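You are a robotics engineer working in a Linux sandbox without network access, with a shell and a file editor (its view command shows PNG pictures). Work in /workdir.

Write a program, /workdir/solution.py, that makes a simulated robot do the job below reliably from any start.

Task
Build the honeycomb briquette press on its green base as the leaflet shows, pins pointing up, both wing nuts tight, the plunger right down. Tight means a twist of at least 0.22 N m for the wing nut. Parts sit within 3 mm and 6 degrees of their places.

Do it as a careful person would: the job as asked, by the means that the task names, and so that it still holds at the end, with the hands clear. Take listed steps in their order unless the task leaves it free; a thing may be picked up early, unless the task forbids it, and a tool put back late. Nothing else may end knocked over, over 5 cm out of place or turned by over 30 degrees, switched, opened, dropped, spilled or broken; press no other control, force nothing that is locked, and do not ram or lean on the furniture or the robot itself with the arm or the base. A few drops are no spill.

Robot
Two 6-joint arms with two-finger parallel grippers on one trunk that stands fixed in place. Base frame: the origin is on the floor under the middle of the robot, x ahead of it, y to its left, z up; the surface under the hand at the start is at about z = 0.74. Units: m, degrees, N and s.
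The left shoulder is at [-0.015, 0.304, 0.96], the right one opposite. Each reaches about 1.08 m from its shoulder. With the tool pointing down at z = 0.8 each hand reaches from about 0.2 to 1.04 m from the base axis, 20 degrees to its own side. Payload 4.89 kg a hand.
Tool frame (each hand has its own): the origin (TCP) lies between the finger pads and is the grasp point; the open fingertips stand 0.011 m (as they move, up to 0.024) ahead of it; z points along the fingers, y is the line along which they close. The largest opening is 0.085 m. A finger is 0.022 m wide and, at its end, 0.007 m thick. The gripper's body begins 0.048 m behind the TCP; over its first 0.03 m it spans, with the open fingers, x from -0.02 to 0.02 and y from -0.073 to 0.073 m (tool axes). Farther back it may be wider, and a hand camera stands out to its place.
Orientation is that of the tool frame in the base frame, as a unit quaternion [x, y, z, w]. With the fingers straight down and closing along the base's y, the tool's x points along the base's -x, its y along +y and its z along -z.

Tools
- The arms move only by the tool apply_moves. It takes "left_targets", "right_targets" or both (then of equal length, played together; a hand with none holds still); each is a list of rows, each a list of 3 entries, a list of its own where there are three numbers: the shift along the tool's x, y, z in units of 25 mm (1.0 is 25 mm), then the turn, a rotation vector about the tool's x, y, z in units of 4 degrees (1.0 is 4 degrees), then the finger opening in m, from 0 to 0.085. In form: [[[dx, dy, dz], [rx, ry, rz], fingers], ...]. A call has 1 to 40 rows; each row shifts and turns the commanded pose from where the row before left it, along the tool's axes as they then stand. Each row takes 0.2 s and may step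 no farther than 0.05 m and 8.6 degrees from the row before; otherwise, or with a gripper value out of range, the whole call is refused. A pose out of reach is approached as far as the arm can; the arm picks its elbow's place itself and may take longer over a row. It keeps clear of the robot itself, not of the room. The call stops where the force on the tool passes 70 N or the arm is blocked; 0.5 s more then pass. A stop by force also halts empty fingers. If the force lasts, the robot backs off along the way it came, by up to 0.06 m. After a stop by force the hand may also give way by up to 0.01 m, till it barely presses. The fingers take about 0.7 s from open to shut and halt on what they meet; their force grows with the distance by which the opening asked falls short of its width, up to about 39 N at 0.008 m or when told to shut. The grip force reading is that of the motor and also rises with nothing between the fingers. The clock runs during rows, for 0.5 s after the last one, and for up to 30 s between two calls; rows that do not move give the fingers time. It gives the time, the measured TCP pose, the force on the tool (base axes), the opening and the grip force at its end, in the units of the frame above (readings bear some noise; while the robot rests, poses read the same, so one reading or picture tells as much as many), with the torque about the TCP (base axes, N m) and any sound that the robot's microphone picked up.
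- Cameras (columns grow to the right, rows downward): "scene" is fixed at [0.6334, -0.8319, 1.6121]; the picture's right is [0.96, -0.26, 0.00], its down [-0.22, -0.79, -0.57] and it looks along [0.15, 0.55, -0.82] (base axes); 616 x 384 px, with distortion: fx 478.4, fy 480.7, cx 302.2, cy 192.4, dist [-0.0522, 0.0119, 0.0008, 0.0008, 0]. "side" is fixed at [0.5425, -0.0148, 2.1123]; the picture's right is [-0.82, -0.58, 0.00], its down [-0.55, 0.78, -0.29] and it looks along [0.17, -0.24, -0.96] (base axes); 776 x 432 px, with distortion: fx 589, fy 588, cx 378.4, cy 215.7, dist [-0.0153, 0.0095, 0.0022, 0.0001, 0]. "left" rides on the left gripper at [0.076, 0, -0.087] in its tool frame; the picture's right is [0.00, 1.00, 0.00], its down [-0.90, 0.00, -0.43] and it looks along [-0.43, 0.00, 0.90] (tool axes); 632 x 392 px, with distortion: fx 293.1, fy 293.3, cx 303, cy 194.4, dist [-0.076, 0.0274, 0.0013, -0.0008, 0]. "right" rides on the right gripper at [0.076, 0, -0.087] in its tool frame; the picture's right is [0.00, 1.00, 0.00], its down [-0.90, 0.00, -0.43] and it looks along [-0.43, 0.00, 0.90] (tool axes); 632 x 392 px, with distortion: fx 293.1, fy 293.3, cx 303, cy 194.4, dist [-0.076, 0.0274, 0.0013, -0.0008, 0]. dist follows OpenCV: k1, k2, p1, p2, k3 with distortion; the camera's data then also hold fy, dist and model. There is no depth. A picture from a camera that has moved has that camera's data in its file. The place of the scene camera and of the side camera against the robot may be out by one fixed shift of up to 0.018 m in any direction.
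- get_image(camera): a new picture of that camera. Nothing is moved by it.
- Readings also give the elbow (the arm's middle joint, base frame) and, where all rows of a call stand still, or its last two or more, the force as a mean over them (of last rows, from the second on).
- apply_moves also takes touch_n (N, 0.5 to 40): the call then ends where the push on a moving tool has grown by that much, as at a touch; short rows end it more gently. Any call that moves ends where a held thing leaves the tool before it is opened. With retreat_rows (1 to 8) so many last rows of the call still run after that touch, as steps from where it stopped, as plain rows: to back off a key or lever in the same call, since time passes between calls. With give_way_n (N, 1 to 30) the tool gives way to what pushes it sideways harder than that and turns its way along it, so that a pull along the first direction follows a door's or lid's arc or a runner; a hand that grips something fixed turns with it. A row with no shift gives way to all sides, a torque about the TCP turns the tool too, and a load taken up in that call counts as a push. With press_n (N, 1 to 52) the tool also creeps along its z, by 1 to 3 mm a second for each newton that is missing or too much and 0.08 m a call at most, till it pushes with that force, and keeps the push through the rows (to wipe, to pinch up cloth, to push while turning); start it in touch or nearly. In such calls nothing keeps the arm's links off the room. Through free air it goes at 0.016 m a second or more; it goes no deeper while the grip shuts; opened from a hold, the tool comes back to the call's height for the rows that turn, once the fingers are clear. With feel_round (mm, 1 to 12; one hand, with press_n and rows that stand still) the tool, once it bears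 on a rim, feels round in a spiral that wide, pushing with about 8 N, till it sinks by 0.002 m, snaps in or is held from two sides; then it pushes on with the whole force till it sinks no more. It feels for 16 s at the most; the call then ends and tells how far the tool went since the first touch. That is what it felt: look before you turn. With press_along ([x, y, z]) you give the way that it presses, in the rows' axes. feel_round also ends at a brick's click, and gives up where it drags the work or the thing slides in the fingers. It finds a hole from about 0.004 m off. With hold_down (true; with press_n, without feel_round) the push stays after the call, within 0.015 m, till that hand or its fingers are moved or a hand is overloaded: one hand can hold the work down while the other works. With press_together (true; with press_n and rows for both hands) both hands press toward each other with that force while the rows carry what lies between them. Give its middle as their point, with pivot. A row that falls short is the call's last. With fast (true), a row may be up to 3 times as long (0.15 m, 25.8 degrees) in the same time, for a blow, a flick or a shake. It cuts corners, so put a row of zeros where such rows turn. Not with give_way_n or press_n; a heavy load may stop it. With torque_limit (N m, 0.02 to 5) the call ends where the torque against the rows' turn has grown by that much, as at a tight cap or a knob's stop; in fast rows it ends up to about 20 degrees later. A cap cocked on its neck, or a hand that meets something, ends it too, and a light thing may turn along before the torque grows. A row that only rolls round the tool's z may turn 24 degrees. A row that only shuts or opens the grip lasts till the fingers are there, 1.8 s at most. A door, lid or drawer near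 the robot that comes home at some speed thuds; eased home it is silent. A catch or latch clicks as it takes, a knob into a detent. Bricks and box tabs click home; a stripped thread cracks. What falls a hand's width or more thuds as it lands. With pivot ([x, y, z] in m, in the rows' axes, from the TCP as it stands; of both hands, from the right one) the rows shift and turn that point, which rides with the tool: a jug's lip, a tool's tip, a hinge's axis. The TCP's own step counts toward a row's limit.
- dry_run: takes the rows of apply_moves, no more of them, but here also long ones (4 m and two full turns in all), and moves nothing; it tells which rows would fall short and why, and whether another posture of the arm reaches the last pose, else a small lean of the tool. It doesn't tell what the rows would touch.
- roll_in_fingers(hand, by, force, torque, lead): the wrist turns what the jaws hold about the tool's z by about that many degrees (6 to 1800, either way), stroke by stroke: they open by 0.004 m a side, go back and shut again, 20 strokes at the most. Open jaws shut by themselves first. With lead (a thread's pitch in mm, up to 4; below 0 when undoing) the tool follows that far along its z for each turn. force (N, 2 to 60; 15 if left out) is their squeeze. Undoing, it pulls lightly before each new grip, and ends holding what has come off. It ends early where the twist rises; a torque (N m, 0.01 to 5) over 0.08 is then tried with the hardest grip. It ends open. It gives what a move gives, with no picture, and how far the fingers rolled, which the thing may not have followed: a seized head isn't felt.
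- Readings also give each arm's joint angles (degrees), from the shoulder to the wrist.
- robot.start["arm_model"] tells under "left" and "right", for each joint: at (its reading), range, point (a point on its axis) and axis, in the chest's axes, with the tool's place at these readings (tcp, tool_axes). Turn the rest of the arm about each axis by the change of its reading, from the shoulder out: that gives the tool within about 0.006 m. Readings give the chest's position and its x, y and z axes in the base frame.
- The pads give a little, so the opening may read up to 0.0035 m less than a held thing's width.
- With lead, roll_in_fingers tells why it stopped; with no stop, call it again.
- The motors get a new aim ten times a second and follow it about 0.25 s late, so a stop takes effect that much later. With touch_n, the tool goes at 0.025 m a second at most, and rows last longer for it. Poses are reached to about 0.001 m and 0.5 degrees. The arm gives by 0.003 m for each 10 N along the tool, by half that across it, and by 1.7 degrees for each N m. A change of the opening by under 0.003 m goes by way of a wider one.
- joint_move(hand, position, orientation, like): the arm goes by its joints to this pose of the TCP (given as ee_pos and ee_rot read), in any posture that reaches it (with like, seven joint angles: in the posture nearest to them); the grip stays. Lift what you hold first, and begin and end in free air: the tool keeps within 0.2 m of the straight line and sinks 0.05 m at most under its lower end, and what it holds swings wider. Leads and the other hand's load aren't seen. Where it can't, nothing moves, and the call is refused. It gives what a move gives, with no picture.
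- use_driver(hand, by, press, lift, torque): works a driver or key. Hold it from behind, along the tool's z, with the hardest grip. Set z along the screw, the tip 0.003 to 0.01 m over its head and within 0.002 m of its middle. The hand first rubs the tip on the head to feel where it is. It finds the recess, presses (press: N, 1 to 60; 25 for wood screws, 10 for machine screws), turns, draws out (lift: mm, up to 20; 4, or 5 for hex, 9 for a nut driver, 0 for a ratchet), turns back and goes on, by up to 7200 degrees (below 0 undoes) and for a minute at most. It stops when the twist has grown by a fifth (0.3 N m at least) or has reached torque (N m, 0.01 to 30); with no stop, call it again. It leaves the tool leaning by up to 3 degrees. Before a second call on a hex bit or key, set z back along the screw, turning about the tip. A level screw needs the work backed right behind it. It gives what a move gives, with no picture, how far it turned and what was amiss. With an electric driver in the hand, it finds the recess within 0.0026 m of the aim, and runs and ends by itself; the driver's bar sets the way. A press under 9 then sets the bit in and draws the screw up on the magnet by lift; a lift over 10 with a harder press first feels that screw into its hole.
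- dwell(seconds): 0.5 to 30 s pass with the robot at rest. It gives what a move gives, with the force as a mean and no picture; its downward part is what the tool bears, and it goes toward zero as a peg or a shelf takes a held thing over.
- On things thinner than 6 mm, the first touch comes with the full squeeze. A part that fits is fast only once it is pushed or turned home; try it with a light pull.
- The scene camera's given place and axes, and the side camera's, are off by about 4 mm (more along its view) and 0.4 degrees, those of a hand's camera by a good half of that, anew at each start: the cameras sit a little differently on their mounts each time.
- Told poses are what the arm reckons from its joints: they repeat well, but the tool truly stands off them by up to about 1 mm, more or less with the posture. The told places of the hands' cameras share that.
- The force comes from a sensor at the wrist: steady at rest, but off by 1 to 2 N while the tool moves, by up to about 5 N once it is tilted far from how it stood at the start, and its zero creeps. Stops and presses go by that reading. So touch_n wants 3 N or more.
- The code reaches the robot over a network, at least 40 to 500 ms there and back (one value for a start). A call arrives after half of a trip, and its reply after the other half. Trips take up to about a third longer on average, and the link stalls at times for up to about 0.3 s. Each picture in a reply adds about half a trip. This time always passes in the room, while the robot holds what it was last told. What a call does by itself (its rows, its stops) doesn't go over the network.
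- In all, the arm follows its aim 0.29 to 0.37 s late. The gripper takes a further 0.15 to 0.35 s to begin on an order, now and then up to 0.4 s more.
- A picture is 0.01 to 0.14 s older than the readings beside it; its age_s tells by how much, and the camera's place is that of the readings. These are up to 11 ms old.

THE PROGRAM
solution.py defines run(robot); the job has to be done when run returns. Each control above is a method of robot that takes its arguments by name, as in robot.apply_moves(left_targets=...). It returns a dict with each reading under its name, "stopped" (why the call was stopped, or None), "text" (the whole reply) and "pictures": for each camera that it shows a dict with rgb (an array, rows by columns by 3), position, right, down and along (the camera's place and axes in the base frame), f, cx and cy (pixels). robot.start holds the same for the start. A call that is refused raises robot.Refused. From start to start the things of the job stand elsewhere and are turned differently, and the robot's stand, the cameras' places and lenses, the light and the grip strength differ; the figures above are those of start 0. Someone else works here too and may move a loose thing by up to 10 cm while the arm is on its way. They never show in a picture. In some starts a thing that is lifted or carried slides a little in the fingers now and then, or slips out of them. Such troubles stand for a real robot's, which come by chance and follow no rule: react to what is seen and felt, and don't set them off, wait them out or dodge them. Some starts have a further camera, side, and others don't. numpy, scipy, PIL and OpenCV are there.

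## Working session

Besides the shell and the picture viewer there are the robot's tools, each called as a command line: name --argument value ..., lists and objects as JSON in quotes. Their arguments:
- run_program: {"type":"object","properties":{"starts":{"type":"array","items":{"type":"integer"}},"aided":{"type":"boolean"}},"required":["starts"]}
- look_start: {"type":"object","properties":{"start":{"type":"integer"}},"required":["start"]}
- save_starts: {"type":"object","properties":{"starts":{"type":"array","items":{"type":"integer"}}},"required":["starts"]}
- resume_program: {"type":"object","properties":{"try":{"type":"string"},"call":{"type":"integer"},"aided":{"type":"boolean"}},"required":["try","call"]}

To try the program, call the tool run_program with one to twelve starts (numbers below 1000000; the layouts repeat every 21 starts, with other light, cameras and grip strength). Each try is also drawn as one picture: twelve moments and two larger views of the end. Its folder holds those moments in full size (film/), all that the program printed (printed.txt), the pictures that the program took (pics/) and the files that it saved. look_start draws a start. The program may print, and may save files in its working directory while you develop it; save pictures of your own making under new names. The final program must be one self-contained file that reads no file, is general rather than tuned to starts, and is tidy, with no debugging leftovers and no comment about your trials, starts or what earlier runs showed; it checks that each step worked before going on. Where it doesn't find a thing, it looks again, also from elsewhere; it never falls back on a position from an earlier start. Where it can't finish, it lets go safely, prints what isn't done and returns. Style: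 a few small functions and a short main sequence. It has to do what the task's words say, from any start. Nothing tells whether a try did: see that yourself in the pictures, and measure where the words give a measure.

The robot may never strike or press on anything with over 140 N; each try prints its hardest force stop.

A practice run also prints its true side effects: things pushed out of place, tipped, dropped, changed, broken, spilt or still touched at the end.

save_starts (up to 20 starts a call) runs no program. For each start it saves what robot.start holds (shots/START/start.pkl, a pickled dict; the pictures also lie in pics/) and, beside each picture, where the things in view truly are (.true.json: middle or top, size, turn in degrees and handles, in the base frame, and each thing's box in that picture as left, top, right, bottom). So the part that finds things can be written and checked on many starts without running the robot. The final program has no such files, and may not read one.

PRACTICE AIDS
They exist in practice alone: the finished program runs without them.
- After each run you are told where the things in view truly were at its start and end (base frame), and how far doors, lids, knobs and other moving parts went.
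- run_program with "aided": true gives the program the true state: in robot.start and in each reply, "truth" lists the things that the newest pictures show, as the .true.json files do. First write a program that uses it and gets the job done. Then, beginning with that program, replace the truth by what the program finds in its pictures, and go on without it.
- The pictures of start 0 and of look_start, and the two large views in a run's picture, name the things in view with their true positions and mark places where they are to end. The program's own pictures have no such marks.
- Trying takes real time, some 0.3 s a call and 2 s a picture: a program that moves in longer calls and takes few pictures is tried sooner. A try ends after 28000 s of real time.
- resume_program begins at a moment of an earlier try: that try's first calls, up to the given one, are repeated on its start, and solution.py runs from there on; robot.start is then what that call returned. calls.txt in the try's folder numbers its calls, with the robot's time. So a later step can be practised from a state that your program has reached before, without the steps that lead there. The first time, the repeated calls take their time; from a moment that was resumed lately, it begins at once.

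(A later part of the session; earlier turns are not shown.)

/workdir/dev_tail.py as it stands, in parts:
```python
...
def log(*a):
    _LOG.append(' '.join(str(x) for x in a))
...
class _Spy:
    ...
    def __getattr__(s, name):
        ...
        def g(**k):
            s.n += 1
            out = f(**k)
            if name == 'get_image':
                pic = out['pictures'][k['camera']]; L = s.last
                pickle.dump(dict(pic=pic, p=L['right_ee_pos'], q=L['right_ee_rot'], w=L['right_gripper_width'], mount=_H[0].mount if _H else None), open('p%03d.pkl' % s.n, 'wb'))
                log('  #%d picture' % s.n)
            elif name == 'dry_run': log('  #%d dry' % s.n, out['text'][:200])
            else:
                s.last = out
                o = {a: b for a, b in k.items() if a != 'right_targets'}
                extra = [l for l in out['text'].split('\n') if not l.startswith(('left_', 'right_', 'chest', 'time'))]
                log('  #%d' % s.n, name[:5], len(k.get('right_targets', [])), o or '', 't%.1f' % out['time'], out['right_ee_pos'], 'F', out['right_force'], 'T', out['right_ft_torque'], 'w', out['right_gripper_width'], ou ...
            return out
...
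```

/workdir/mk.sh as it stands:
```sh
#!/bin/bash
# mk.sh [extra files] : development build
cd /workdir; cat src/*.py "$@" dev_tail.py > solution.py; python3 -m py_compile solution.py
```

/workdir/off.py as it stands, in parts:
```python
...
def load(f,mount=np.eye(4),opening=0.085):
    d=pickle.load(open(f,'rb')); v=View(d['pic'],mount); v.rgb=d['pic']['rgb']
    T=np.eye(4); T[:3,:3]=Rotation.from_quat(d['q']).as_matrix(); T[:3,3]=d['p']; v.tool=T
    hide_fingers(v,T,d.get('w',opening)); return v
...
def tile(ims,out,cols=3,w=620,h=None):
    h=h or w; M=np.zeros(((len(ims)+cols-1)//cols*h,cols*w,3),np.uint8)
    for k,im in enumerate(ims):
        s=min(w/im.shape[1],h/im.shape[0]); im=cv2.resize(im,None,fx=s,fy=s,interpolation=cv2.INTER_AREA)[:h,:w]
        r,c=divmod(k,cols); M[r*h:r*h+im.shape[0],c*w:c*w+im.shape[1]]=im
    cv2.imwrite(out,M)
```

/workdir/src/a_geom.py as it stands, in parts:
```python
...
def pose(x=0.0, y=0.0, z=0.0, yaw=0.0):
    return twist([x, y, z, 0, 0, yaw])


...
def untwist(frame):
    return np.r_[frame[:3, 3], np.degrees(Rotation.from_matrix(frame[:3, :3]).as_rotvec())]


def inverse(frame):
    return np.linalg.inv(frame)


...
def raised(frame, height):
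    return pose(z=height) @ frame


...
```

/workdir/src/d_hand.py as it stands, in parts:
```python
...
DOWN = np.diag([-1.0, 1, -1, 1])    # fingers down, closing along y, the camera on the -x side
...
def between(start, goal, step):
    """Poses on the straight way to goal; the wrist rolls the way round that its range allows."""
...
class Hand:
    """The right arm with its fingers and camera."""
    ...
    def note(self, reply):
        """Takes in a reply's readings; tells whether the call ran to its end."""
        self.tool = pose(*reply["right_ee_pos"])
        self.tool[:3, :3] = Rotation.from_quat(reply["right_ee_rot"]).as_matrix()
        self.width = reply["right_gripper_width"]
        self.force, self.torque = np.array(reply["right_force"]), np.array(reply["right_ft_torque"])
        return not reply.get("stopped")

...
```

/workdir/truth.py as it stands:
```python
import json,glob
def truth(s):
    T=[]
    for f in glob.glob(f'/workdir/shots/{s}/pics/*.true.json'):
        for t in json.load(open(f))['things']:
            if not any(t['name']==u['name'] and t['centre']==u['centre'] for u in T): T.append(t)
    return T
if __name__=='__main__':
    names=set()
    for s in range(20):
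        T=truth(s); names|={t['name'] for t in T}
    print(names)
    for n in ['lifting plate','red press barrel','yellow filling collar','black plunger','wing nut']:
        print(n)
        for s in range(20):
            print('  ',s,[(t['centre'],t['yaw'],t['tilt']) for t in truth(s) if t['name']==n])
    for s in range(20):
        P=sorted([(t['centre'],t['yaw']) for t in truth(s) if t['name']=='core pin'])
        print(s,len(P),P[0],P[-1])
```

```bash
cd /workdir && grep -v '^  #' runs/006_start0/log.txt | cut -c1-200; sed -n 16,60p runs/006_start0/log.txt | cut -c1-260
```

```text
base [ 0.8128 -0.3747  0.7625  0.      0.     44.8877] [-0.0001  0.0002 -0.      0.0777 -0.0348  0.3144]
relook lifting plate [0.9196] [0.6 0.1 -0.0 | 0.0 0.0 -0.0]
in hand lifting plate [0.7728] [0.4 -0.2 -0.0 | -0.2 -0.1 0.1] w 0.0319 F [-0.1  0.  -1.8] [ 0.08  0.06 -0.01]
in hand lifting plate [0.8759] [0.8 0.2 0.2 | 0.1 0.1 0.1] w 0.0319 F [-0.2  0.  -1.6] [ 0.07 -0.11  0.02]
put lifting plate left [-0.0 -0.8 -0.0 | -0.2 0.0 -0.1] [-0.1 -0.4  0.3]
placed lifting plate [0.8736] [-0.1 -0.4 -0.3 | 0.1 -0.5 0.0]
relook pin [0.4565] [-0.8 -0.5 0.0 | 0.0 0.0 -0.0]
in hand pin [0.352] [-1.5 0.7 -0.3 | 0.2 -0.7 0.0] w 0.0122 F [-0.6 -0.3 -1.2] [ 0.04 -0.09 -0.01]
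in hand pin [0.2977] [0.3 -0.0 -0.0 | 0.1 0.8 0.0] w 0.0122 F [-0.5 -0.4 -0.3] [ 0.05 -0.08  0.02]
put pin left [-0.7 -0.2 -4.4 | 0.2 -0.0 -0.2] [-0.2  0.   0.2]
placed pin [0.2834] [1.0 -0.9 0.7 | -1.1 0.7 -0.1]
relook pin [0.4172] [-0.6 -0.4 0.0 | 0.0 0.0 0.1]
in hand pin [0.2863] [-1.2 0.3 -0.2 | 0.1 -0.3 0.0] w 0.0122 F [-0.3 -0.1 -1.4] [ 0.   -0.06 -0.01]
in hand pin [0.403] [0.2 0.1 0.0 | 0.1 1.1 -0.0] w 0.0122 F [-0.4 -0.5 -0.9] [ 0.07 -0.08  0.02]
put pin left [-0.1 0.5 -4.3 | 0.4 0.0 0.1] [0. 0. 1.]
placed pin [0.3779] [0.8 -0.6 0.8 | -0.3 0.7 -0.0]
relook pin [0.4231] [-0.7 -0.3 0.0 | 0.0 0.0 0.1]
in hand pin [0.3365] [-1.0 0.3 -0.2 | 0.3 0.1 0.0] w 0.0122 F [-0.1  0.1 -1.1] [-0.02 -0.02 -0.01]
in hand pin [0.4252] [0.9 -0.5 0.2 | 0.3 -0.2 0.0] w 0.0122 F [-0.3 -0.3 -0.6] [ 0.03 -0.06  0.02]
put pin left [0.2 0.3 -4.0 | -0.1 -0.3 0.0] [-0.4 -0.1  0.9]
placed pin [0.2893] [0.7 1.0 1.0 | 0.7 1.0 0.1]
relook pin [0.4271] [-0.9 -0.1 0.0 | 0.0 0.0 0.1]
in hand pin [0.1981] [-0.3 0.3 0.0 | -0.2 -1.2 -0.0] w 0.0122 F [-0.5 -0.2 -1.2] [ 0.02 -0.09 -0.01]
in hand pin [0.1561] [-0.1 -0.1 -0.1 | -0.2 0.8 -0.0] w 0.0122 F [-0.3  0.1  0. ] [-0.02 -0.05  0.  ]
put pin left [-0.6 0.4 -4.2 | -0.1 -0.1 0.3] [-0.2 -0.2  1. ]
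placed pin [0.2466] [0.3 -1.1 0.6 | -0.0 0.3 0.0]
relook pin [0.3952] [-1.1 -0.3 0.0 | 0.0 0.0 -0.0]
in hand pin [0.1563] [-0.2 0.1 0.0 | -0.3 -1.3 -0.0] w 0.0122 F [-0.5  0.  -1. ] [ 0.01 -0.08  0.  ]
in hand pin [0.2496] [-0.3 0.4 -0.0 | 0.1 -0.3 -0.0] w 0.0122 F [-0.4 -0.1 -0.6] [ 0.02 -0.08  0.03]
put pin left [-0.0 -0.1 -4.0 | 0.4 0.1 -0.3] [-0.3  0.5  0.5]
placed pin [0.2151] [0.2 -1.0 0.6 | -0.8 0.7 -0.0]
relook pin [0.3522] [0.5 -0.1 0.0 | 0.0 0.0 0.1]
in hand pin [0.2778] [0.3 0.0 0.2 | 0.1 -0.1 -0.0] w 0.0122 F [-0.5  0.2 -1.3] [-0.03 -0.08 -0.02]
in hand pin [0.4301] [0.4 -0.5 0.1 | 0.0 0.4 -0.0] w 0.0122 F [-0.1  0.  -0.7] [ 0.01 -0.02  0.01]
put pin left [0.0 0.5 -3.7 | 0.1 0.1 0.0] [-0.1  0.1  0.4]
placed pin [0.4649] [0.9 0.5 0.5 | 0.4 0.8 0.0]
relook pin [0.404] [-1.0 0.0 0.0 | 0.0 0.0 0.5]
in hand pin [0.2459] [-0.1 0.6 0.0 | 0.2 -0.5 0.0] w 0.0122 F [ 0.2  0.2 -1.4] [-0.04  0.02  0.  ]
in hand pin [0.4089] [-0.1 -0.2 -0.0 | -0.1 0.1 0.0] w 0.0122 F [ 0.   0.3 -0.6] [-0.05 -0.03  0.01]
put pin left [-0.1 -0.6 -4.2 | 0.3 -0.1 -0.1] [0.2 0.2 0.5]
placed pin [0.3416] [0.6 -1.0 0.5 | -0.9 0.5 -0.1]
relook barrel [0.8383] [1.0 0.2 0.0 | 0.0 0.0 -0.1]
in hand barrel [-0.0677] [0.4 -0.1 0.0 | 0.1 -0.0 0.3] w 0.0 F [-0.2  0.2 -0.8] [-0.04 -0.05 -0.01]
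in hand barrel [-0.0139] [0.0 0.0 -0.2 | 0.1 -0.4 0.2] w 0.0 F [-0.7  0.4 -0.4] [-0.08 -0.11 -0.02]
put barrel left [-0.5 0.2 5.0 | 0.1 0.1 -0.1] [-0.3 -0.3  0.3]
placed barrel [0.2818] [0.1 1.1 -0.3 | 1.0 -0.1 0.3]
  #16 picture
  #17 apply 2  t29.2 [0.8385, -0.3547, 1.0117] F [-0.3, 0.0, -0.5] T [0.0, -0.06, 0.0] w 0.0 28.9 q6 -50.1 right joints allow a turn about the tool's z of: [220.0, -120.0]
  #18 apply 2  t30.5 [0.8385, -0.3547, 1.0117] F [-0.5, 0.1, -0.3] T [-0.01, -0.09, 0.0] w 0.0 29.2 q6 -50.1 right joints allow a turn about the tool's z of: [220.0, -120.0]
  #19 apply 9  t33.1 [0.8515, -0.3359, 0.7937] F [-0.3, -0.3, 0.2] T [0.05, -0.05, 0.02] w 0.0 29.1 q6 -48.6 right joints allow a turn about the tool's z of: [220.0, -120.0]
  #20 apply 19 {'touch_n': 4} t36.1 [0.8513, -0.3361, 0.7862] F [0.0, -0.2, 0.7] T [0.03, -0.02, 0.01] w 0.0 28.9 q6 -48.5 right joints allow a turn about the tool's z of: [220.0, -120.0] stopped in row 12 (right hand): the force on the tool changed by as much
  #21 apply 5  t38.0 [0.852, -0.3363, 0.886] F [-0.1, -0.1, -0.1] T [0.01, -0.04, 0.01] w 0.0 28.9 q6 -48.5 right joints allow a turn about the tool's z of: [220.0, -120.0]
base [ 0.8128 -0.3747  0.7625  0.      0.     44.8877] [-0.0001  0.0002 -0.      0.0777 -0.0348  0.3144]
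  #22 apply 21  t44.2 [0.8613, -0.1447, 0.8587] F [-0.3, 0.3, 0.3] T [-0.05, -0.03, 0.02] w 0.046 0.0 q6 -120.4 right joints allow a turn about the tool's z of: [290.0, -50.0]
  #23 picture
relook lifting plate [0.9196] [0.6 0.1 -0.0 | 0.0 0.0 -0.0]
  #24 apply 3  t45.9 [0.8595, -0.1434, 0.8214] F [-0.1, -0.7, 0.3] T [0.1, -0.03, 0.01] w 0.046 0.1 q6 -120.4 right joints allow a turn about the tool's z of: [290.0, -50.0]
  #25 apply 2  t47.1 [0.8608, -0.1447, 0.8176] F [-0.4, 0.3, 0.4] T [-0.05, -0.07, 0.02] w 0.046 0.0 q6 -120.9 right joints allow a turn about the tool's z of: [290.0, -50.0]
  #26 apply 2  t48.3 [0.8598, -0.1437, 0.8134] F [0.0, 0.0, -0.1] T [0.01, -0.01, 0.02] w 0.046 0.1 q6 -120.3 right joints allow a turn about the tool's z of: [290.0, -50.0]
  #27 apply 10 {'touch_n': 8} t51.1 [0.8607, -0.144, 0.7784] F [-0.7, -0.4, 0.0] T [0.05, -0.11, 0.02] w 0.046 0.1 q6 -120.3 right joints allow a turn about the tool's z of: [290.0, -50.0]
  #28 apply 2  t53.4 [0.8607, -0.1445, 0.7785] F [-0.6, 0.1, -0.1] T [-0.04, -0.12, 0.01] w 0.0319 38.3 q6 -120.5 right joints allow a turn about the tool's z of: [290.0, -50.0]
  #29 apply 2  t54.6 [0.8607, -0.1445, 0.7785] F [-0.4, 0.0, -0.2] T [-0.06, -0.1, 0.01] w 0.0319 38.3 q6 -120.5 right joints allow a turn about the tool's z of: [290.0, -50.0]
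  #30 apply 7  t56.8 [0.8605, -0.1447, 0.8185] F [-0.1, 0.0, -1.8] T [0.08, 0.06, -0.01] w 0.0319 38.7 q6 -120.5 right joints allow a turn about the tool's z of: [290.0, -50.0]
  #31 picture
in hand lifting plate [0.7728] [0.4 -0.2 -0.0 | -0.2 -0.1 0.1] w 0.0319 F [-0.1  0.  -1.8] [ 0.08  0.06 -0.01]
  #32 apply 24  t62.7 [0.8602, -0.3277, 0.8335] F [-0.2, 0.0, -1.6] T [0.07, -0.11, 0.02] w 0.0319 38.8 q6 -48.0 right joints allow a turn about the tool's z of: [220.0, -120.0]
  #33 picture
in hand lifting plate [0.8759] [0.8 0.2 0.2 | 0.1 0.1 0.1] w 0.0319 F [-0.2  0.  -1.6] [ 0.07 -0.11  0.02]
  #34 apply 2  t64.2 [0.8601, -0.3276, 0.8247] F [-0.3, 0.0, -1.6] T [0.08, -0.12, 0.02] w 0.0319 39.3 q6 -47.6 right joints allow a turn about the tool's z of: [220.0, -120.0]
  #35 apply 2  t65.4 [0.8598, -0.3276, 0.8203] F [0.0, 0.1, -1.4] T [0.07, -0.1, 0.02] w 0.0319 38.7 q6 -47.5 right joints allow a turn about the tool's z of: [220.0, -120.0]
  #36 apply 2  t66.6 [0.8598, -0.3277, 0.8168] F [-0.6, -0.1, -1.3] T [0.06, -0.17, 0.03] w 0.0319 38.7 q6 -48.1 right joints allow a turn about the tool's z of: [220.0, -120.0]
  #37 apply 36 {'touch_n': 6} t74.4 [0.8606, -0.3282, 0.7867] F [-0.1, -0.4, 0.3] T [0.1, 0.03, 0.03] w 0.0319 39.0 q6 -48.1 right joints allow a turn about the tool's z of: [220.0, -120.0] stopped in row 36 (right hand): the force on the tool changed by as mu
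put lifting plate left [-0.0 -0.8 -0.0 | -0.2 0.0 -0.1] [-0.1 -0.4  0.3]
  #38 picture
  #39 apply 2  t76.3 [0.8605, -0.3282, 0.7867] F [-0.4, -0.2, 0.1] T [0.0, -0.07, 0.01] w 0.0422 0.0 q6 -48.1 right joints allow a turn about the tool's z of: [220.0, -120.0]
  #40 apply 2  t77.5 [0.8605, -0.3282, 0.7867] F [-0.5, -0.2, 0.2] T [0.01, -0.07, 0.0] w 0.0422 0.1 q6 -48.1 right joints allow a turn about the tool's z of: [220.0, -120.0]
  #41 apply 8  t79.9 [0.8602, -0.3281, 0.847] F [-0.6, -0.2, -0.1] T [0.04, -0.1, -0.01] w 0.0422 0.0 q6 -48.1 right joints allow a turn about the tool's z of: [220.0, -120.0]
  #42 picture
placed lifting plate [0.8736] [-0.1 -0.4 -0.3 | 0.1 -0.5 0.0]
  #43 apply 18  t87.5 [0.6391, -0.368, 0.8911] F [-0.9, 0.0, 0.2] T [-0.02, -0.14, -0.01] w 0.0258 0.1 q6 -67.1 right joints allow a turn about the tool's z of: [240.0, -100.0]
  #44 picture
relook pin [0.4565] [-0.8 -0.5 0.0 | 0.0 0.0 -0.0]
  #45 apply 2  t89.0 [0.6382, -0.3675, 0.8745] F [-0.1, 0.3, 0.6] T [-0.04, -0.01, 0.0] w 0.0258 0.1 q6 -67.1 right joints allow a turn about the tool's z of: [240.0, -100.0]
  #46 apply 2  t90.2 [0.639, -0.369, 0.8702] F [-0.5, -0.2, 0.2] T [0.03, -0.09, 0.0] w 0.0258 0.1 q6 -66.9 right joints allow a turn about the tool's z of: [240.0, -100.0]
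  #47 apply 2  t91.4 [0.6381, -0.3688, 0.8668] F [-0.8, -0.2, 0.3] T [0.02, -0.12, 0.0] w 0.0258 0.1 q6 -67.2 right joints allow a turn about the tool's z of: [240.0, -100.0]
  #48 apply 10 {'touch_n': 8} t94.2 [0.6386, -0.3683, 0.8316] F [-0.4, 0.2, 0.4] T [-0.04, -0.08, 0.01] w 0.0258 0.0 q6 -67.1 right joints allow a turn about the tool's z of: [240.0, -100.0]
  #49 apply 2  t96.1 [0.6386, -0.3683, 0.8317] F [-0.3, 0.0, 0.5] T [-0.01, -0.07, 0.02] w 0.0122 38.6 q6 -67.1 right joints allow a turn about the tool's z of: [240.0, -100.0]
  #50 apply 2  t97.3 [0.6386, -0.3683, 0.8317] F [-0.6, -0.1, 0.7] T [-0.01, -0.12, 0.02] w 0.0122 38.5 q6 -67.1 right joints allow a turn about the tool's z of: [240.0, -100.0]
  #51 apply 7  t99.5 [0.6383, -0.3686, 0.8721] F [-0.6, -0.3, -1.2] T [0.04, -0.09, -0.01] w 0.0122 39.1 q6 -67.1 right joints allow a turn about the tool's z of: [240.0, -100.0]
  #52 picture
in hand pin [0.352] [-1.5 0.7 -0.3 | 0.2 -0.7 0.0] w 0.0122 F [-0.6 -0.3 -1.2] [ 0.04 -0.09 -0.01]
```

View /workdir/runs/006_start0/film.png

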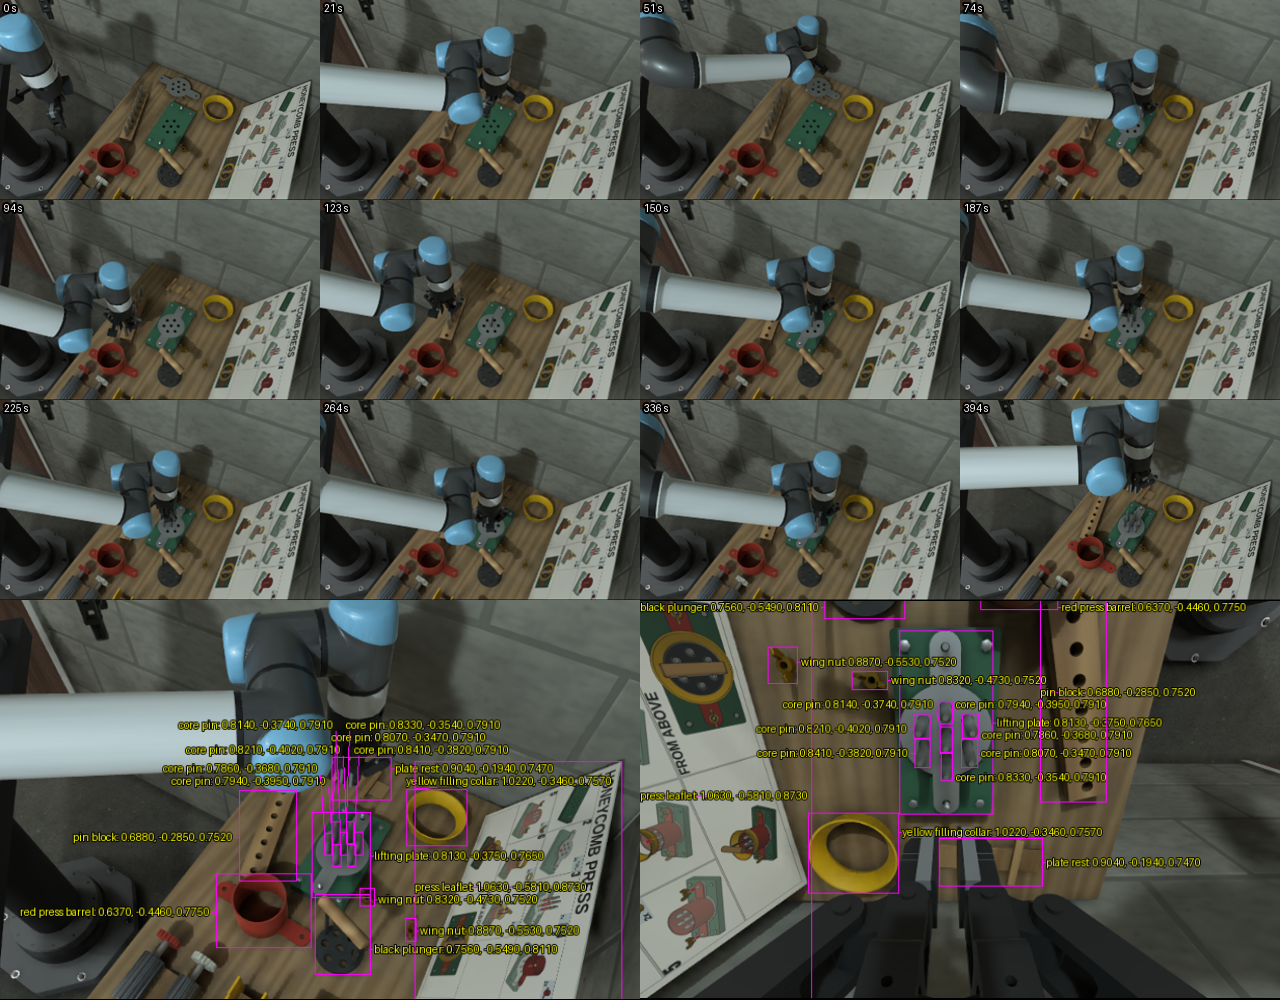

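```bash
cd /workdir && sed -i "s/if not l.startswith(('left_', 'right_', 'chest', 'time'))/if not l.startswith(('left', 'right', 'chest', 'time'))/" dev_tail.py; sed 's/right joints allow.*\] *//' runs/006_start0/log.txt > /tmp/l.txt; sed -n 61,76p /tmp/l.txt | cut -c1-230; echo ...; tail -32 /tmp/l.txt | cut -c1-230
cat > show.py <<'E'
import sys,pickle,cv2,numpy as np
from off import tile
d=sys.argv[1]; ims=[]
for n in sys.argv[2:]:
    im=pickle.load(open(f'/workdir/runs/{d}/p%03d.pkl'%int(n),'rb'))['pic']['rgb'][:,:,::-1]
    im=(255*(im/255.)**0.75).astype(np.uint8).copy(); cv2.putText(im,n,(4,16),0,0.6,(0,255,255),1); ims.append(im)
tile(ims,'/workdir/v/a.png',min(3,len(ims)),632,392)
E
ls runs/006_start0/*.pkl | tail -12
```

```text
  #53 apply 14  t103.4 [0.8135, -0.3744, 0.9235] F [-0.5, -0.4, -0.3] T [0.05, -0.08, 0.02] w 0.0122 39.0 q6 -81.5 
  #54 picture
in hand pin [0.2977] [0.3 -0.0 -0.0 | 0.1 0.8 0.0] w 0.0122 F [-0.5 -0.4 -0.3] [ 0.05 -0.08  0.02]
  #55 apply 3  t105.1 [0.8132, -0.3766, 0.8658] F [-0.2, -0.3, -0.3] T [0.04, -0.05, 0.03] w 0.0122 39.0 q6 -82.0 
  #56 apply 2  t106.3 [0.8132, -0.3758, 0.8614] F [-0.7, -0.4, -1.0] T [0.03, -0.11, 0.0] w 0.0122 38.6 q6 -82.0 
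  #57 apply 2  t107.5 [0.813, -0.3754, 0.857] F [-0.2, -0.5, -0.4] T [0.06, -0.05, 0.0] w 0.0122 38.7 q6 -81.3 
  #58 apply 33 {'touch_n': 6} t114.0 [0.8137, -0.3753, 0.8339] F [-0.2, 0.0, 0.2] T [-0.04, -0.12, 0.02] w 0.0122 38.6 q6 -81.9 stopped in row 29 (right hand): the force on the tool changed by as much as was asked; the commanded p
put pin left [-0.7 -0.2 -4.4 | 0.2 -0.0 -0.2] [-0.2  0.   0.2]
  #59 picture
  #60 apply 2  t115.9 [0.8134, -0.3752, 0.8337] F [-0.7, -0.1, -0.4] T [0.02, -0.12, 0.0] w 0.0156 0.0 q6 -82.0 
  #61 apply 2  t117.1 [0.8134, -0.3752, 0.8337] F [-0.7, -0.2, -0.4] T [0.02, -0.12, 0.0] w 0.0156 0.1 q6 -82.0 
  #62 apply 7  t119.3 [0.8125, -0.3759, 0.894] F [-0.2, -0.2, -0.4] T [0.01, -0.04, -0.02] w 0.0156 0.0 q6 -82.0 
  #63 picture
placed pin [0.2834] [1.0 -0.9 0.7 | -1.1 0.7 -0.1]
  #64 apply 15  t123.4 [0.6546, -0.3393, 0.8899] F [0.0, -0.1, 0.7] T [-0.01, -0.01, 0.03] w 0.0255 0.2 q6 -64.4 
  #65 picture
...
  #188 apply 7  t341.1 [0.841, -0.3824, 0.893] F [-0.5, 0.9, -0.9] T [-0.14, -0.08, -0.01] w 0.0156 0.1 q6 -82.6 
  #189 picture
placed pin [0.3416] [0.6 -1.0 0.5 | -0.9 0.5 -0.1]
  #190 apply 24  t349.1 [0.5977, -0.4184, 0.8947] F [-0.3, 0.1, 0.4] T [-0.01, -0.05, 0.01] w 0.0198 0.0 q6 26.7 
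  #191 picture
relook barrel [0.8383] [1.0 0.2 0.0 | 0.0 0.0 -0.1]
  #192 apply 3  t350.8 [0.5979, -0.4185, 0.8571] F [-0.3, 0.3, 0.2] T [-0.07, -0.06, 0.0] w 0.0198 0.0 q6 26.7 
  #193 apply 2  t352.0 [0.5989, -0.4179, 0.8535] F [-0.1, 0.2, -0.3] T [-0.04, -0.04, 0.01] w 0.0198 0.1 q6 26.8 
  #194 apply 2  t353.2 [0.5986, -0.4188, 0.8493] F [-0.2, 0.3, 0.0] T [-0.06, -0.05, -0.02] w 0.0198 0.0 q6 27.2 
  #195 apply 10 {'touch_n': 8} t355.2 [0.599, -0.4187, 0.834] F [-0.1, 0.0, 0.7] T [-0.03, -0.07, 0.0] w 0.0198 0.0 q6 26.9 stopped in row 7 (right hand): the force on the tool changed by as much as was asked; the commanded pose n
  #196 apply 2  t357.0 [0.5982, -0.4175, 0.8345] F [-0.8, 0.0, -0.3] T [-0.02, -0.12, 0.0] w 0.0 30.1 q6 27.0 
  #197 apply 2  t358.2 [0.5982, -0.4175, 0.8345] F [-0.7, 0.1, 0.0] T [-0.04, -0.12, 0.0] w 0.0 29.7 q6 27.0 
  #198 apply 7  t360.5 [0.5983, -0.4183, 0.8746] F [-0.2, 0.2, -0.8] T [-0.04, -0.05, -0.01] w 0.0 30.2 q6 26.9 
  #199 picture
in hand barrel [-0.0677] [0.4 -0.1 0.0 | 0.1 -0.0 0.3] w 0.0 F [-0.2  0.2 -0.8] [-0.04 -0.05 -0.01]
  #200 apply 18  t365.1 [0.7803, -0.3419, 0.9476] F [-0.7, 0.4, -0.4] T [-0.08, -0.11, -0.02] w 0.0 29.1 q6 -49.5 
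  #201 picture
in hand barrel [-0.0139] [0.0 0.0 -0.2 | 0.1 -0.4 0.2] w 0.0 F [-0.7  0.4 -0.4] [-0.08 -0.11 -0.02]
  #202 apply 2  t366.7 [0.7796, -0.3413, 0.9404] F [0.0, 0.1, 0.1] T [-0.01, -0.02, 0.0] w 0.0 29.5 q6 -49.7 
  #203 apply 2  t367.9 [0.7792, -0.3424, 0.9364] F [-0.2, -0.1, 0.0] T [-0.01, -0.05, 0.0] w 0.0 29.7 q6 -49.8 
  #204 apply 2  t369.1 [0.7795, -0.3412, 0.9324] F [-0.3, -0.2, 0.1] T [0.01, -0.06, 0.0] w 0.0 29.4 q6 -49.7 
  #205 apply 40 {'touch_n': 6} t377.9 [0.7803, -0.3414, 0.8923] F [-0.2, 0.0, 0.2] T [-0.03, -0.06, 0.0] w 0.0 29.8 q6 -49.8 
  #206 apply 36 {'touch_n': 6} t385.9 [0.7798, -0.3413, 0.8574] F [-0.3, -0.3, 0.3] T [0.03, -0.07, 0.01] w 0.0 29.9 q6 -49.8 
put barrel left [-0.5 0.2 5.0 | 0.1 0.1 -0.1] [-0.3 -0.3  0.3]
  #207 picture
  #208 apply 2  t387.6 [0.7798, -0.3413, 0.8575] F [0.1, -0.2, 0.1] T [0.02, -0.01, 0.02] w 0.008 0.1 q6 -49.9 
  #209 apply 2  t388.8 [0.7798, -0.3413, 0.8575] F [0.1, 0.1, -0.3] T [-0.04, 0.0, 0.02] w 0.008 0.0 q6 -49.9 
  #210 apply 7  t391.0 [0.7791, -0.3415, 0.9178] F [-0.1, 0.2, -0.4] T [-0.05, -0.03, -0.03] w 0.008 0.2 q6 -49.9 
  #211 picture
placed barrel [0.2818] [0.1 1.1 -0.3 | 1.0 -0.1 0.3]
  #212 apply 8  t393.8 [0.8126, -0.3742, 1.0122] F [-0.5, 0.2, -0.7] T [-0.05, -0.1, 0.0] w 0.008 0.0 q6 -51.5 
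  #213 picture
runs/006_start0/p168.pkl
runs/006_start0/p170.pkl
runs/006_start0/p178.pkl
runs/006_start0/p180.pkl
runs/006_start0/p185.pkl
runs/006_start0/p189.pkl
runs/006_start0/p191.pkl
runs/006_start0/p199.pkl
runs/006_start0/p201.pkl
runs/006_start0/p207.pkl
runs/006_start0/p211.pkl
runs/006_start0/p213.pkl
```

```bash
cd /workdir && python3 show.py 006_start0 23 31 33 44 52 54 59 63 180 189 191 199; grep -m1 '#58' runs/006_start0/log.txt; sed -n 55,60p runs/006_start0/calls.txt | cut -c1-400
```

```text
  #58 apply 33 {'touch_n': 6} t114.0 [0.8137, -0.3753, 0.8339] F [-0.2, 0.0, 0.2] T [-0.04, -0.12, 0.02] w 0.0122 38.6 q6 -81.9 right joints allow a turn about the tool's z of: [250.0, -90.0] stopped in row 29 (right hand): the force on the tool changed by as much as was asked; the commanded pose now lies on the row's line, as far along as the tool got
55 105.1 s apply_moves
56 106.3 s apply_moves
57 107.5 s apply_moves
58 114.0 s apply_moves
59 114.1 s get_image
60 115.9 s apply_moves
```

View /workdir/v/a.png

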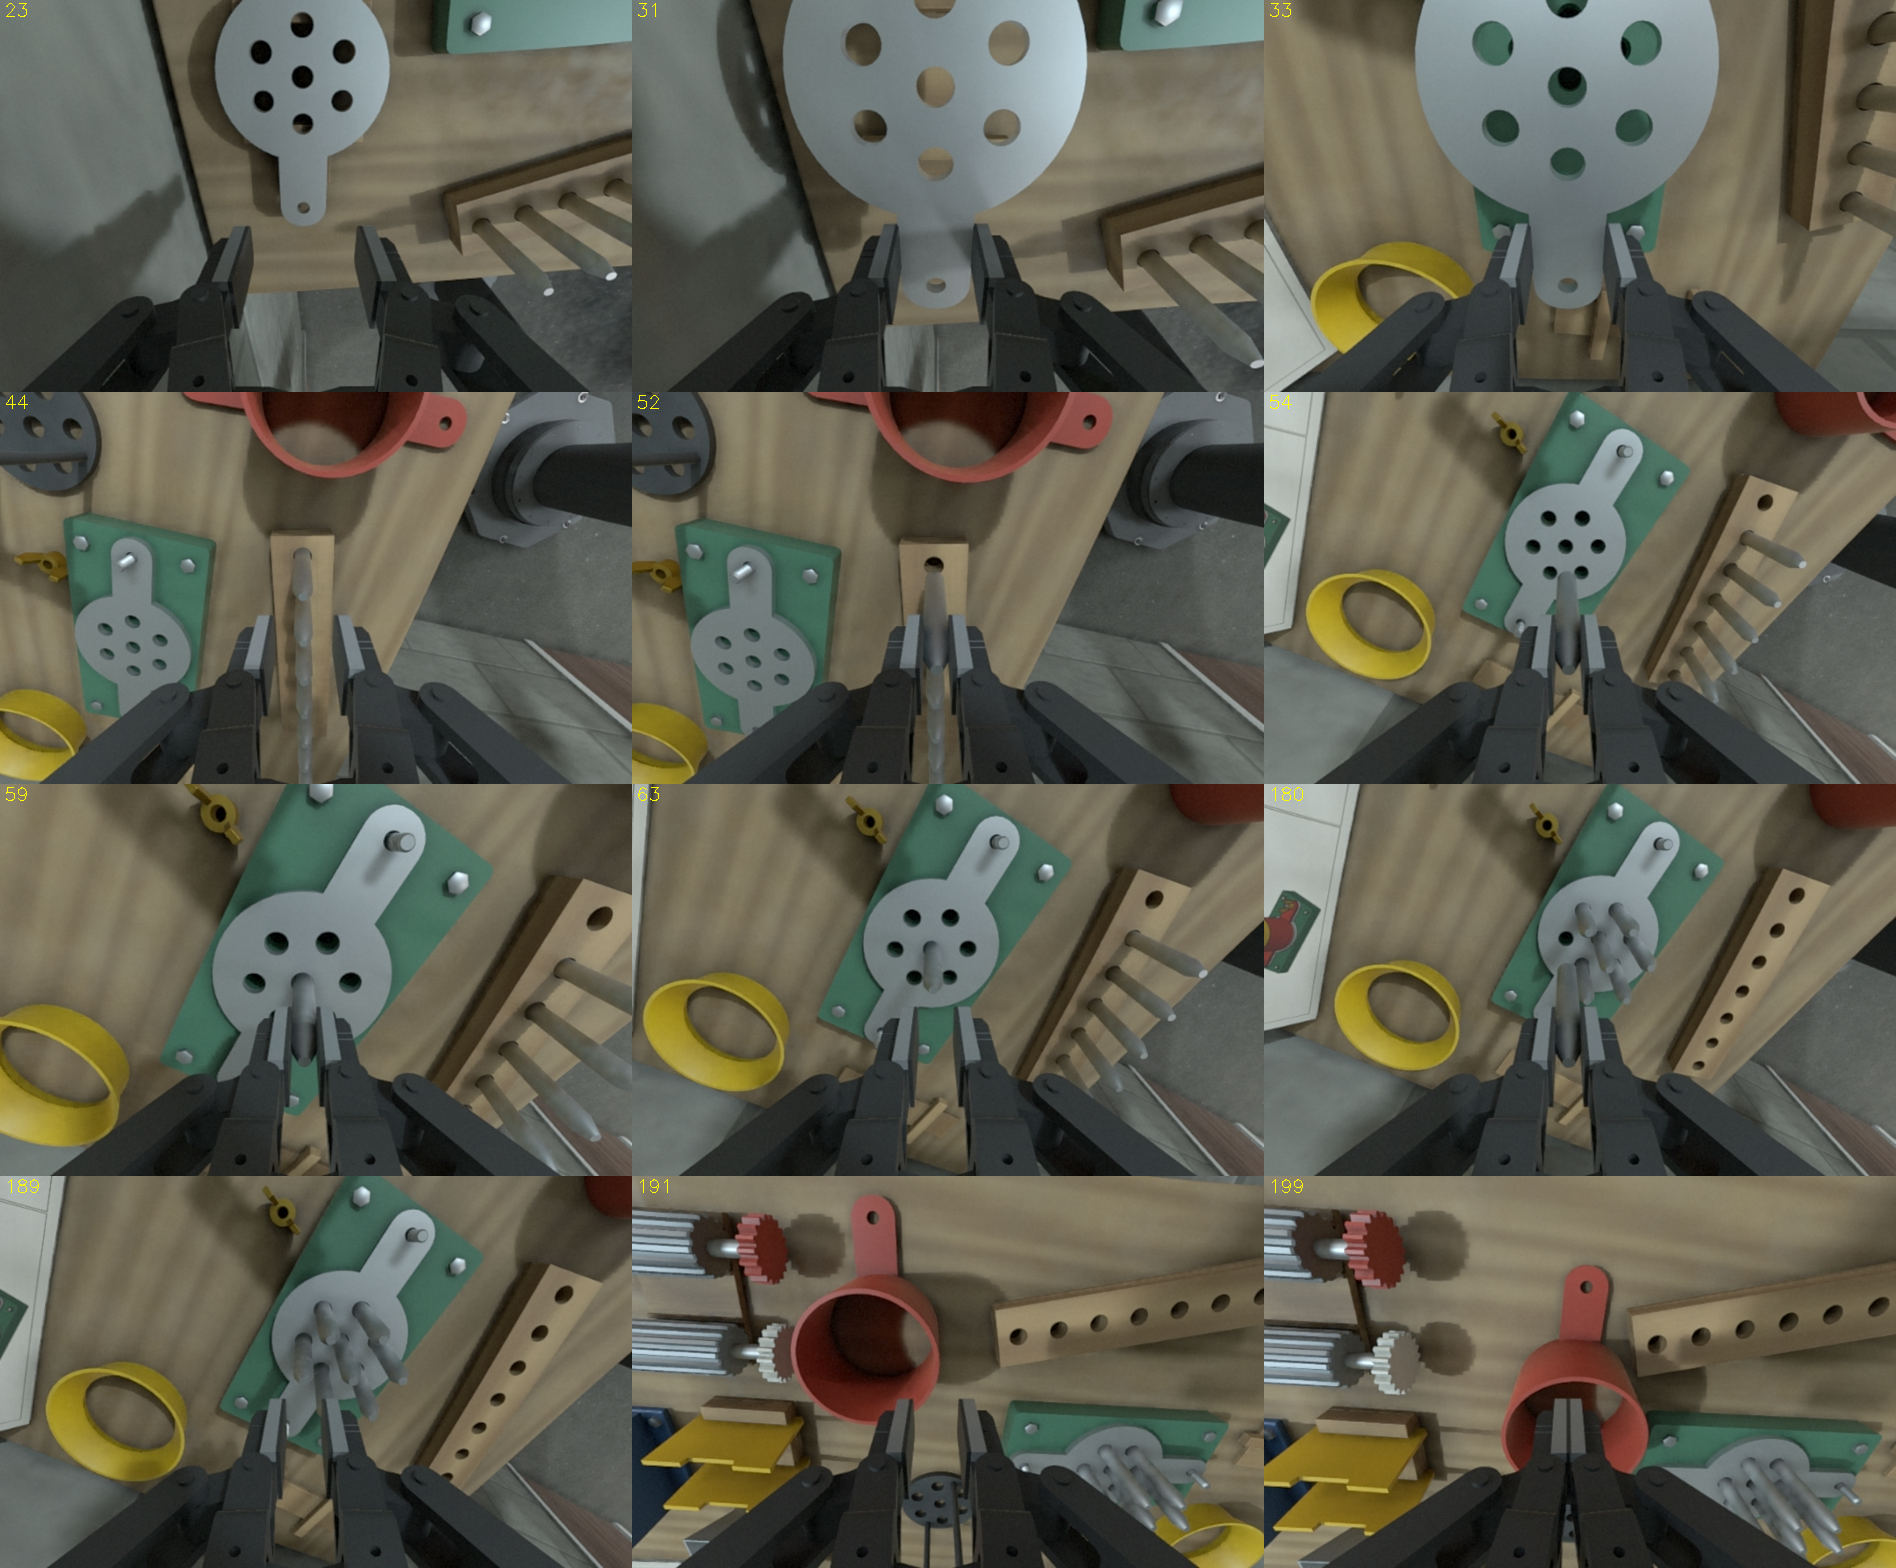

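```bash
cd /workdir && cat > x1.py <<'E'
def run(robot):
    hand = Hand(robot); C = [hand.tool.copy()]
    def go(goal, step=0.03, still=0, tag='', **k):
        path = between(C[0], goal, step); path += path[-1:] * still
        steps = [untwist(inverse(a) @ b) for a, b in zip([C[0]] + path, path)]
        hand.note(robot.apply_moves(right_targets=[[list(s[:3] / .025), list(s[3:] / 4), 0.02] for s in steps], **k)); C[0] = goal
        E = hand.tool @ inverse(goal); log(tag, len(steps), 'err', (1e3 * (hand.tool - goal)[:3, 3]).round(1), untwist(E)[3:].round(2))
    for (x, y, yaw) in ((0.86, -0.15, 131), (0.81, -0.37, 75), (0.64, -0.37, 59), (0.81, -0.37, -45)):
        G = pose(x, y, 0.93, yaw) @ DOWN
        go(raised(G, 0.06), tag='travel'); go(G, tag='down'); go(G, tag='still')
        for k in range(3): G = raised(G, -0.004); go(G, tag='dz4')
        G = raised(G, -0.01); go(G, step=0.001, tag='slow')
        G = raised(G, -0.01); go(G, step=0.001, touch_n=6, tag='slowtouch')
        for d in ((0.0005, 0), (0.0005, 0), (0, 0.0005), (0, 0.0005), (-0.001, -0.001)):
            G = pose(*d, 0.005) @ G; go(G, tag='up %s' % (d,)); G = raised(G, -0.005); go(G, step=0.001, tag='  down')
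        go(raised(G, 0.1), tag='up')
E
./mk.sh x1.py
```

```text
(no output)
```

run_program --starts '[0]'

```text
start 0: the program ran to its end; ended at 125 s after 76 calls; force stops 0; side effects: none; picture: runs/007_start0/film.png
truly, at the start (base frame, m): lifting plate middle [0.904, -0.194, 0.757], turned -49.0 degrees; core pin middle [0.737, -0.202, 0.789], turned -121.0 degrees; core pin middle [0.72, -0.23, 0.789], turned -121.0 degrees; core pin middle [0.704, -0.258, 0.789], turned -121.0 degrees; core pin middle [0.688, -0.285, 0.789], turned -121.0 degrees; core pin middle [0.672, -0.313, 0.789], turned -121.0 degrees; core pin middle [0.655, -0.34, 0.789], turned -121.0 degrees; core pin middle [0.639, -0.368, 0.789], turned -121.0 degrees; red press barrel middle [0.568, -0.453, 0.775], turned -41.0 degrees; yellow filling collar middle [1.022, -0.346, 0.757], turned -137.0 degrees; black plunger middle [0.756, -0.549, 0.811], turned -155.0 degrees; wing nut middle [0.887, -0.553, 0.752], turned -119.0 degrees; wing nut middle [0.832, -0.473, 0.752], turned -66.0 degrees; red geared roller middle [0.409, -0.523, 0.769], turned -45.0 degrees; white geared roller middle [0.472, -0.57, 0.769], turned 135.0 degrees; roller cradle middle [0.441, -0.546, 0.746], turned -135.0 degrees
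truly, at the end (base frame, m): lifting plate middle [0.904, -0.194, 0.757], turned -49.0 degrees; core pin middle [0.737, -0.202, 0.789], turned -121.0 degrees; core pin middle [0.72, -0.23, 0.789], turned -121.0 degrees; core pin middle [0.704, -0.258, 0.789], turned -121.0 degrees; core pin middle [0.688, -0.285, 0.789], turned -121.0 degrees; core pin middle [0.672, -0.313, 0.789], turned -121.0 degrees; core pin middle [0.655, -0.34, 0.789], turned -121.0 degrees; core pin middle [0.639, -0.368, 0.789], turned -121.0 degrees; red press barrel middle [0.568, -0.453, 0.775], turned -41.0 degrees; yellow filling collar middle [1.022, -0.346, 0.757], turned -137.0 degrees; black plunger middle [0.756, -0.549, 0.811], turned -155.0 degrees; wing nut middle [0.887, -0.553, 0.752], turned -119.0 degrees; wing nut middle [0.832, -0.473, 0.752], turned -66.0 degrees; pin block middle [0.688, -0.285, 0.752], turned -121.0 degrees; plate rest middle [0.904, -0.194, 0.747], turned -139.0 degrees; press leaflet middle [1.063, -0.581, 0.873], turned -133.0 degrees
```

```bash
cd /workdir && grep -v '^  #' runs/007_start0/log.txt | cut -c1-200
```

```text
travel 17 err [-0.7 -0.1  0.1] [ 0.21 -0.1   0.07]
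down 2 err [-0.5 -0.2  0.3] [ 0.21 -0.1  -0.03]
still 1 err [-0.5 -0.2  0.4] [ 0.16 -0.2  -0.03]
dz4 1 err [-0.5 -0.3  0.4] [ 0.21 -0.1  -0.03]
dz4 1 err [-0.5 -0.2  0.4] [ 0.21 -0.1  -0.03]
dz4 1 err [-0.4 -0.1  0.5] [ 0.16 -0.2  -0.03]
slow 11 err [-1.  -0.1  0.7] [ 0.21 -0.1  -0.03]
slowtouch 11 err [-0.2  0.2  0.7] [ 0.16 -0.2  -0.03]
up (0.0005, 0) 1 err [ 0.  -0.2  0.7] [ 0.21 -0.1  -0.03]
  down 6 err [ 0.2 -0.2  0.8] [ 0.16 -0.2  -0.03]
up (0.0005, 0) 1 err [-0.3 -0.1  1. ] [ 0.21 -0.1  -0.03]
  down 6 err [-0.1 -0.1  1.3] [ 0.16 -0.2  -0.03]
up (0, 0.0005) 1 err [-0.4 -0.6  1.5] [ 0.21 -0.1  -0.03]
  down 6 err [ 0.  -0.5  1.4] [ 0.16 -0.2  -0.03]
up (0, 0.0005) 1 err [-0.4 -0.2  1.3] [ 0.21 -0.1  -0.03]
  down 6 err [-0.1 -0.4  1.7] [ 0.16 -0.2  -0.03]
up (-0.001, -0.001) 1 err [-0.6 -0.1  2. ] [ 0.21 -0.1  -0.03]
  down 6 err [-0.6  0.2  2.1] [ 0.16 -0.2  -0.03]
up 4 err [-0.7  0.4  1.4] [ 0.16 -0.2  -0.03]
travel 8 err [-0.5 -0.9  2.5] [ 0.07 -0.09 -0.11]
down 2 err [-0.3 -0.5  2.3] [-0.09 -0.07  0.05]
still 1 err [-0.3 -0.6  2. ] [-0.09 -0.07  0.05]
dz4 1 err [-0.3 -0.6  1.8] [-0.09 -0.07  0.05]
dz4 1 err [-0.2 -0.4  1.9] [-0.09 -0.07  0.05]
dz4 1 err [-0.3 -0.8  1.7] [-0.09 -0.07  0.05]
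slow 11 err [ 0.  -0.5  2.5] [-0.09 -0.07  0.05]
slowtouch 11 err [-0.2 -0.6  2.5] [-0.09 -0.07  0.05]
up (0.0005, 0) 1 err [-0.5 -0.7  2. ] [-0.18 -0.14  0.05]
  down 6 err [-0.8 -0.5  2.9] [-0.09 -0.07  0.05]
up (0.0005, 0) 1 err [-0.4 -0.9  2.7] [-0.18 -0.14  0.05]
  down 6 err [-0.2 -0.8  2.8] [-0.09 -0.07  0.05]
up (0, 0.0005) 1 err [ 0.1 -0.6  3. ] [-0.18 -0.14  0.05]
  down 6 err [-0.1 -0.8  3.2] [-0.09 -0.07  0.05]
up (0, 0.0005) 1 err [ 0.3 -0.4  2.9] [-0.18 -0.14  0.05]
  down 6 err [-0.2 -0.5  2.8] [-0.09 -0.07  0.05]
up (-0.001, -0.001) 1 err [-0.3 -0.4  3.1] [-0.09 -0.07  0.05]
  down 6 err [-0.4 -0.3  2.7] [-0.09 -0.07  0.05]
up 4 err [-0.4 -0.3  2.8] [-0.09 -0.07  0.05]
travel 6 err [-0.2 -0.5  3.6] [-0.24 -0.27  0.08]
down 2 err [ 0.1 -0.7  3.1] [-0.26 -0.01  0.08]
still 1 err [ 0.  -0.7  3.2] [-0.24 -0.27  0.08]
dz4 1 err [ 0.  -0.8  3.1] [-0.26 -0.01  0.08]
dz4 1 err [ 0.  -0.8  3. ] [-0.26 -0.01  0.08]
dz4 1 err [ 0.1 -0.6  3. ] [-0.26 -0.01  0.08]
slow 11 err [-0.3 -0.5  3.6] [-0.26 -0.01  0.08]
slowtouch 11 err [-0.1 -0.8  3.6] [-0.26 -0.01  0.08]
up (0.0005, 0) 1 err [-0.4 -0.6  3.1] [-0.24 -0.27  0.08]
  down 6 err [-0.7 -0.7  3.8] [-0.26 -0.01  0.08]
up (0.0005, 0) 1 err [-0.3 -0.5  4. ] [-0.24 -0.27  0.08]
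  down 6 err [-0.1 -0.2  3.9] [-0.26 -0.01  0.08]
up (0, 0.0005) 1 err [ 0.  -0.7  4. ] [-0.24 -0.27  0.08]
  down 6 err [-0.1 -0.6  4. ] [-0.26 -0.01  0.08]
up (0, 0.0005) 1 err [-0.3 -0.4  4.2] [-0.24 -0.27  0.08]
  down 6 err [-0.6 -0.5  4. ] [-0.26 -0.01  0.08]
up (-0.001, -0.001) 1 err [ 0.3 -0.3  4.5] [-0.24 -0.27  0.08]
  down 6 err [-0.2 -0.2  4.6] [-0.26 -0.01  0.08]
up 4 err [-0.6 -0.1  4.2] [-0.24 -0.27  0.08]
travel 14 err [-0.5 -0.4  4.8] [-0.09 -0.21 -0.03]
down 2 err [-0.4 -0.1  4.4] [-0.09 -0.21 -0.03]
still 1 err [-0.4 -0.2  4.5] [-0.09 -0.21 -0.03]
dz4 1 err [-0.3 -0.3  4.3] [-0.09 -0.21 -0.03]
dz4 1 err [-0.4 -0.1  4. ] [-0.09 -0.21 -0.03]
dz4 1 err [-0.4 -0.4  4.1] [-0.09 -0.21 -0.03]
slow 11 err [-0.4 -0.3  4.4] [-0.09 -0.21 -0.03]
slowtouch 11 err [-0.4 -0.3  4.2] [-0.09 -0.21 -0.03]
up (0.0005, 0) 1 err [ 0.2 -0.4  4.4] [-0.09 -0.21 -0.03]
  down 6 err [-0.2 -0.4  4.3] [-0.09 -0.21 -0.03]
up (0.0005, 0) 1 err [-0.6 -0.4  4.7] [-0.09 -0.21 -0.03]
  down 6 err [ 0.  -0.7  5.1] [-0.09 -0.21 -0.03]
up (0, 0.0005) 1 err [-0.5  0.   4.7] [-0.09 -0.21 -0.03]
  down 6 err [-0.5  0.   4.4] [-0.09 -0.21 -0.03]
up (0, 0.0005) 1 err [-0.7 -0.4  4.8] [-0.09 -0.21 -0.03]
  down 6 err [-0.6 -0.5  5.8] [-0.09 -0.21 -0.03]
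up (-0.001, -0.001) 1 err [ 0.1 -0.3  4.7] [-0.09 -0.21 -0.03]
  down 6 err [ 0.  -0.5  5.5] [-0.09 -0.21 -0.03]
up 4 err [-0.2 -0.7  5.3] [-0.09 -0.21 -0.03]
```

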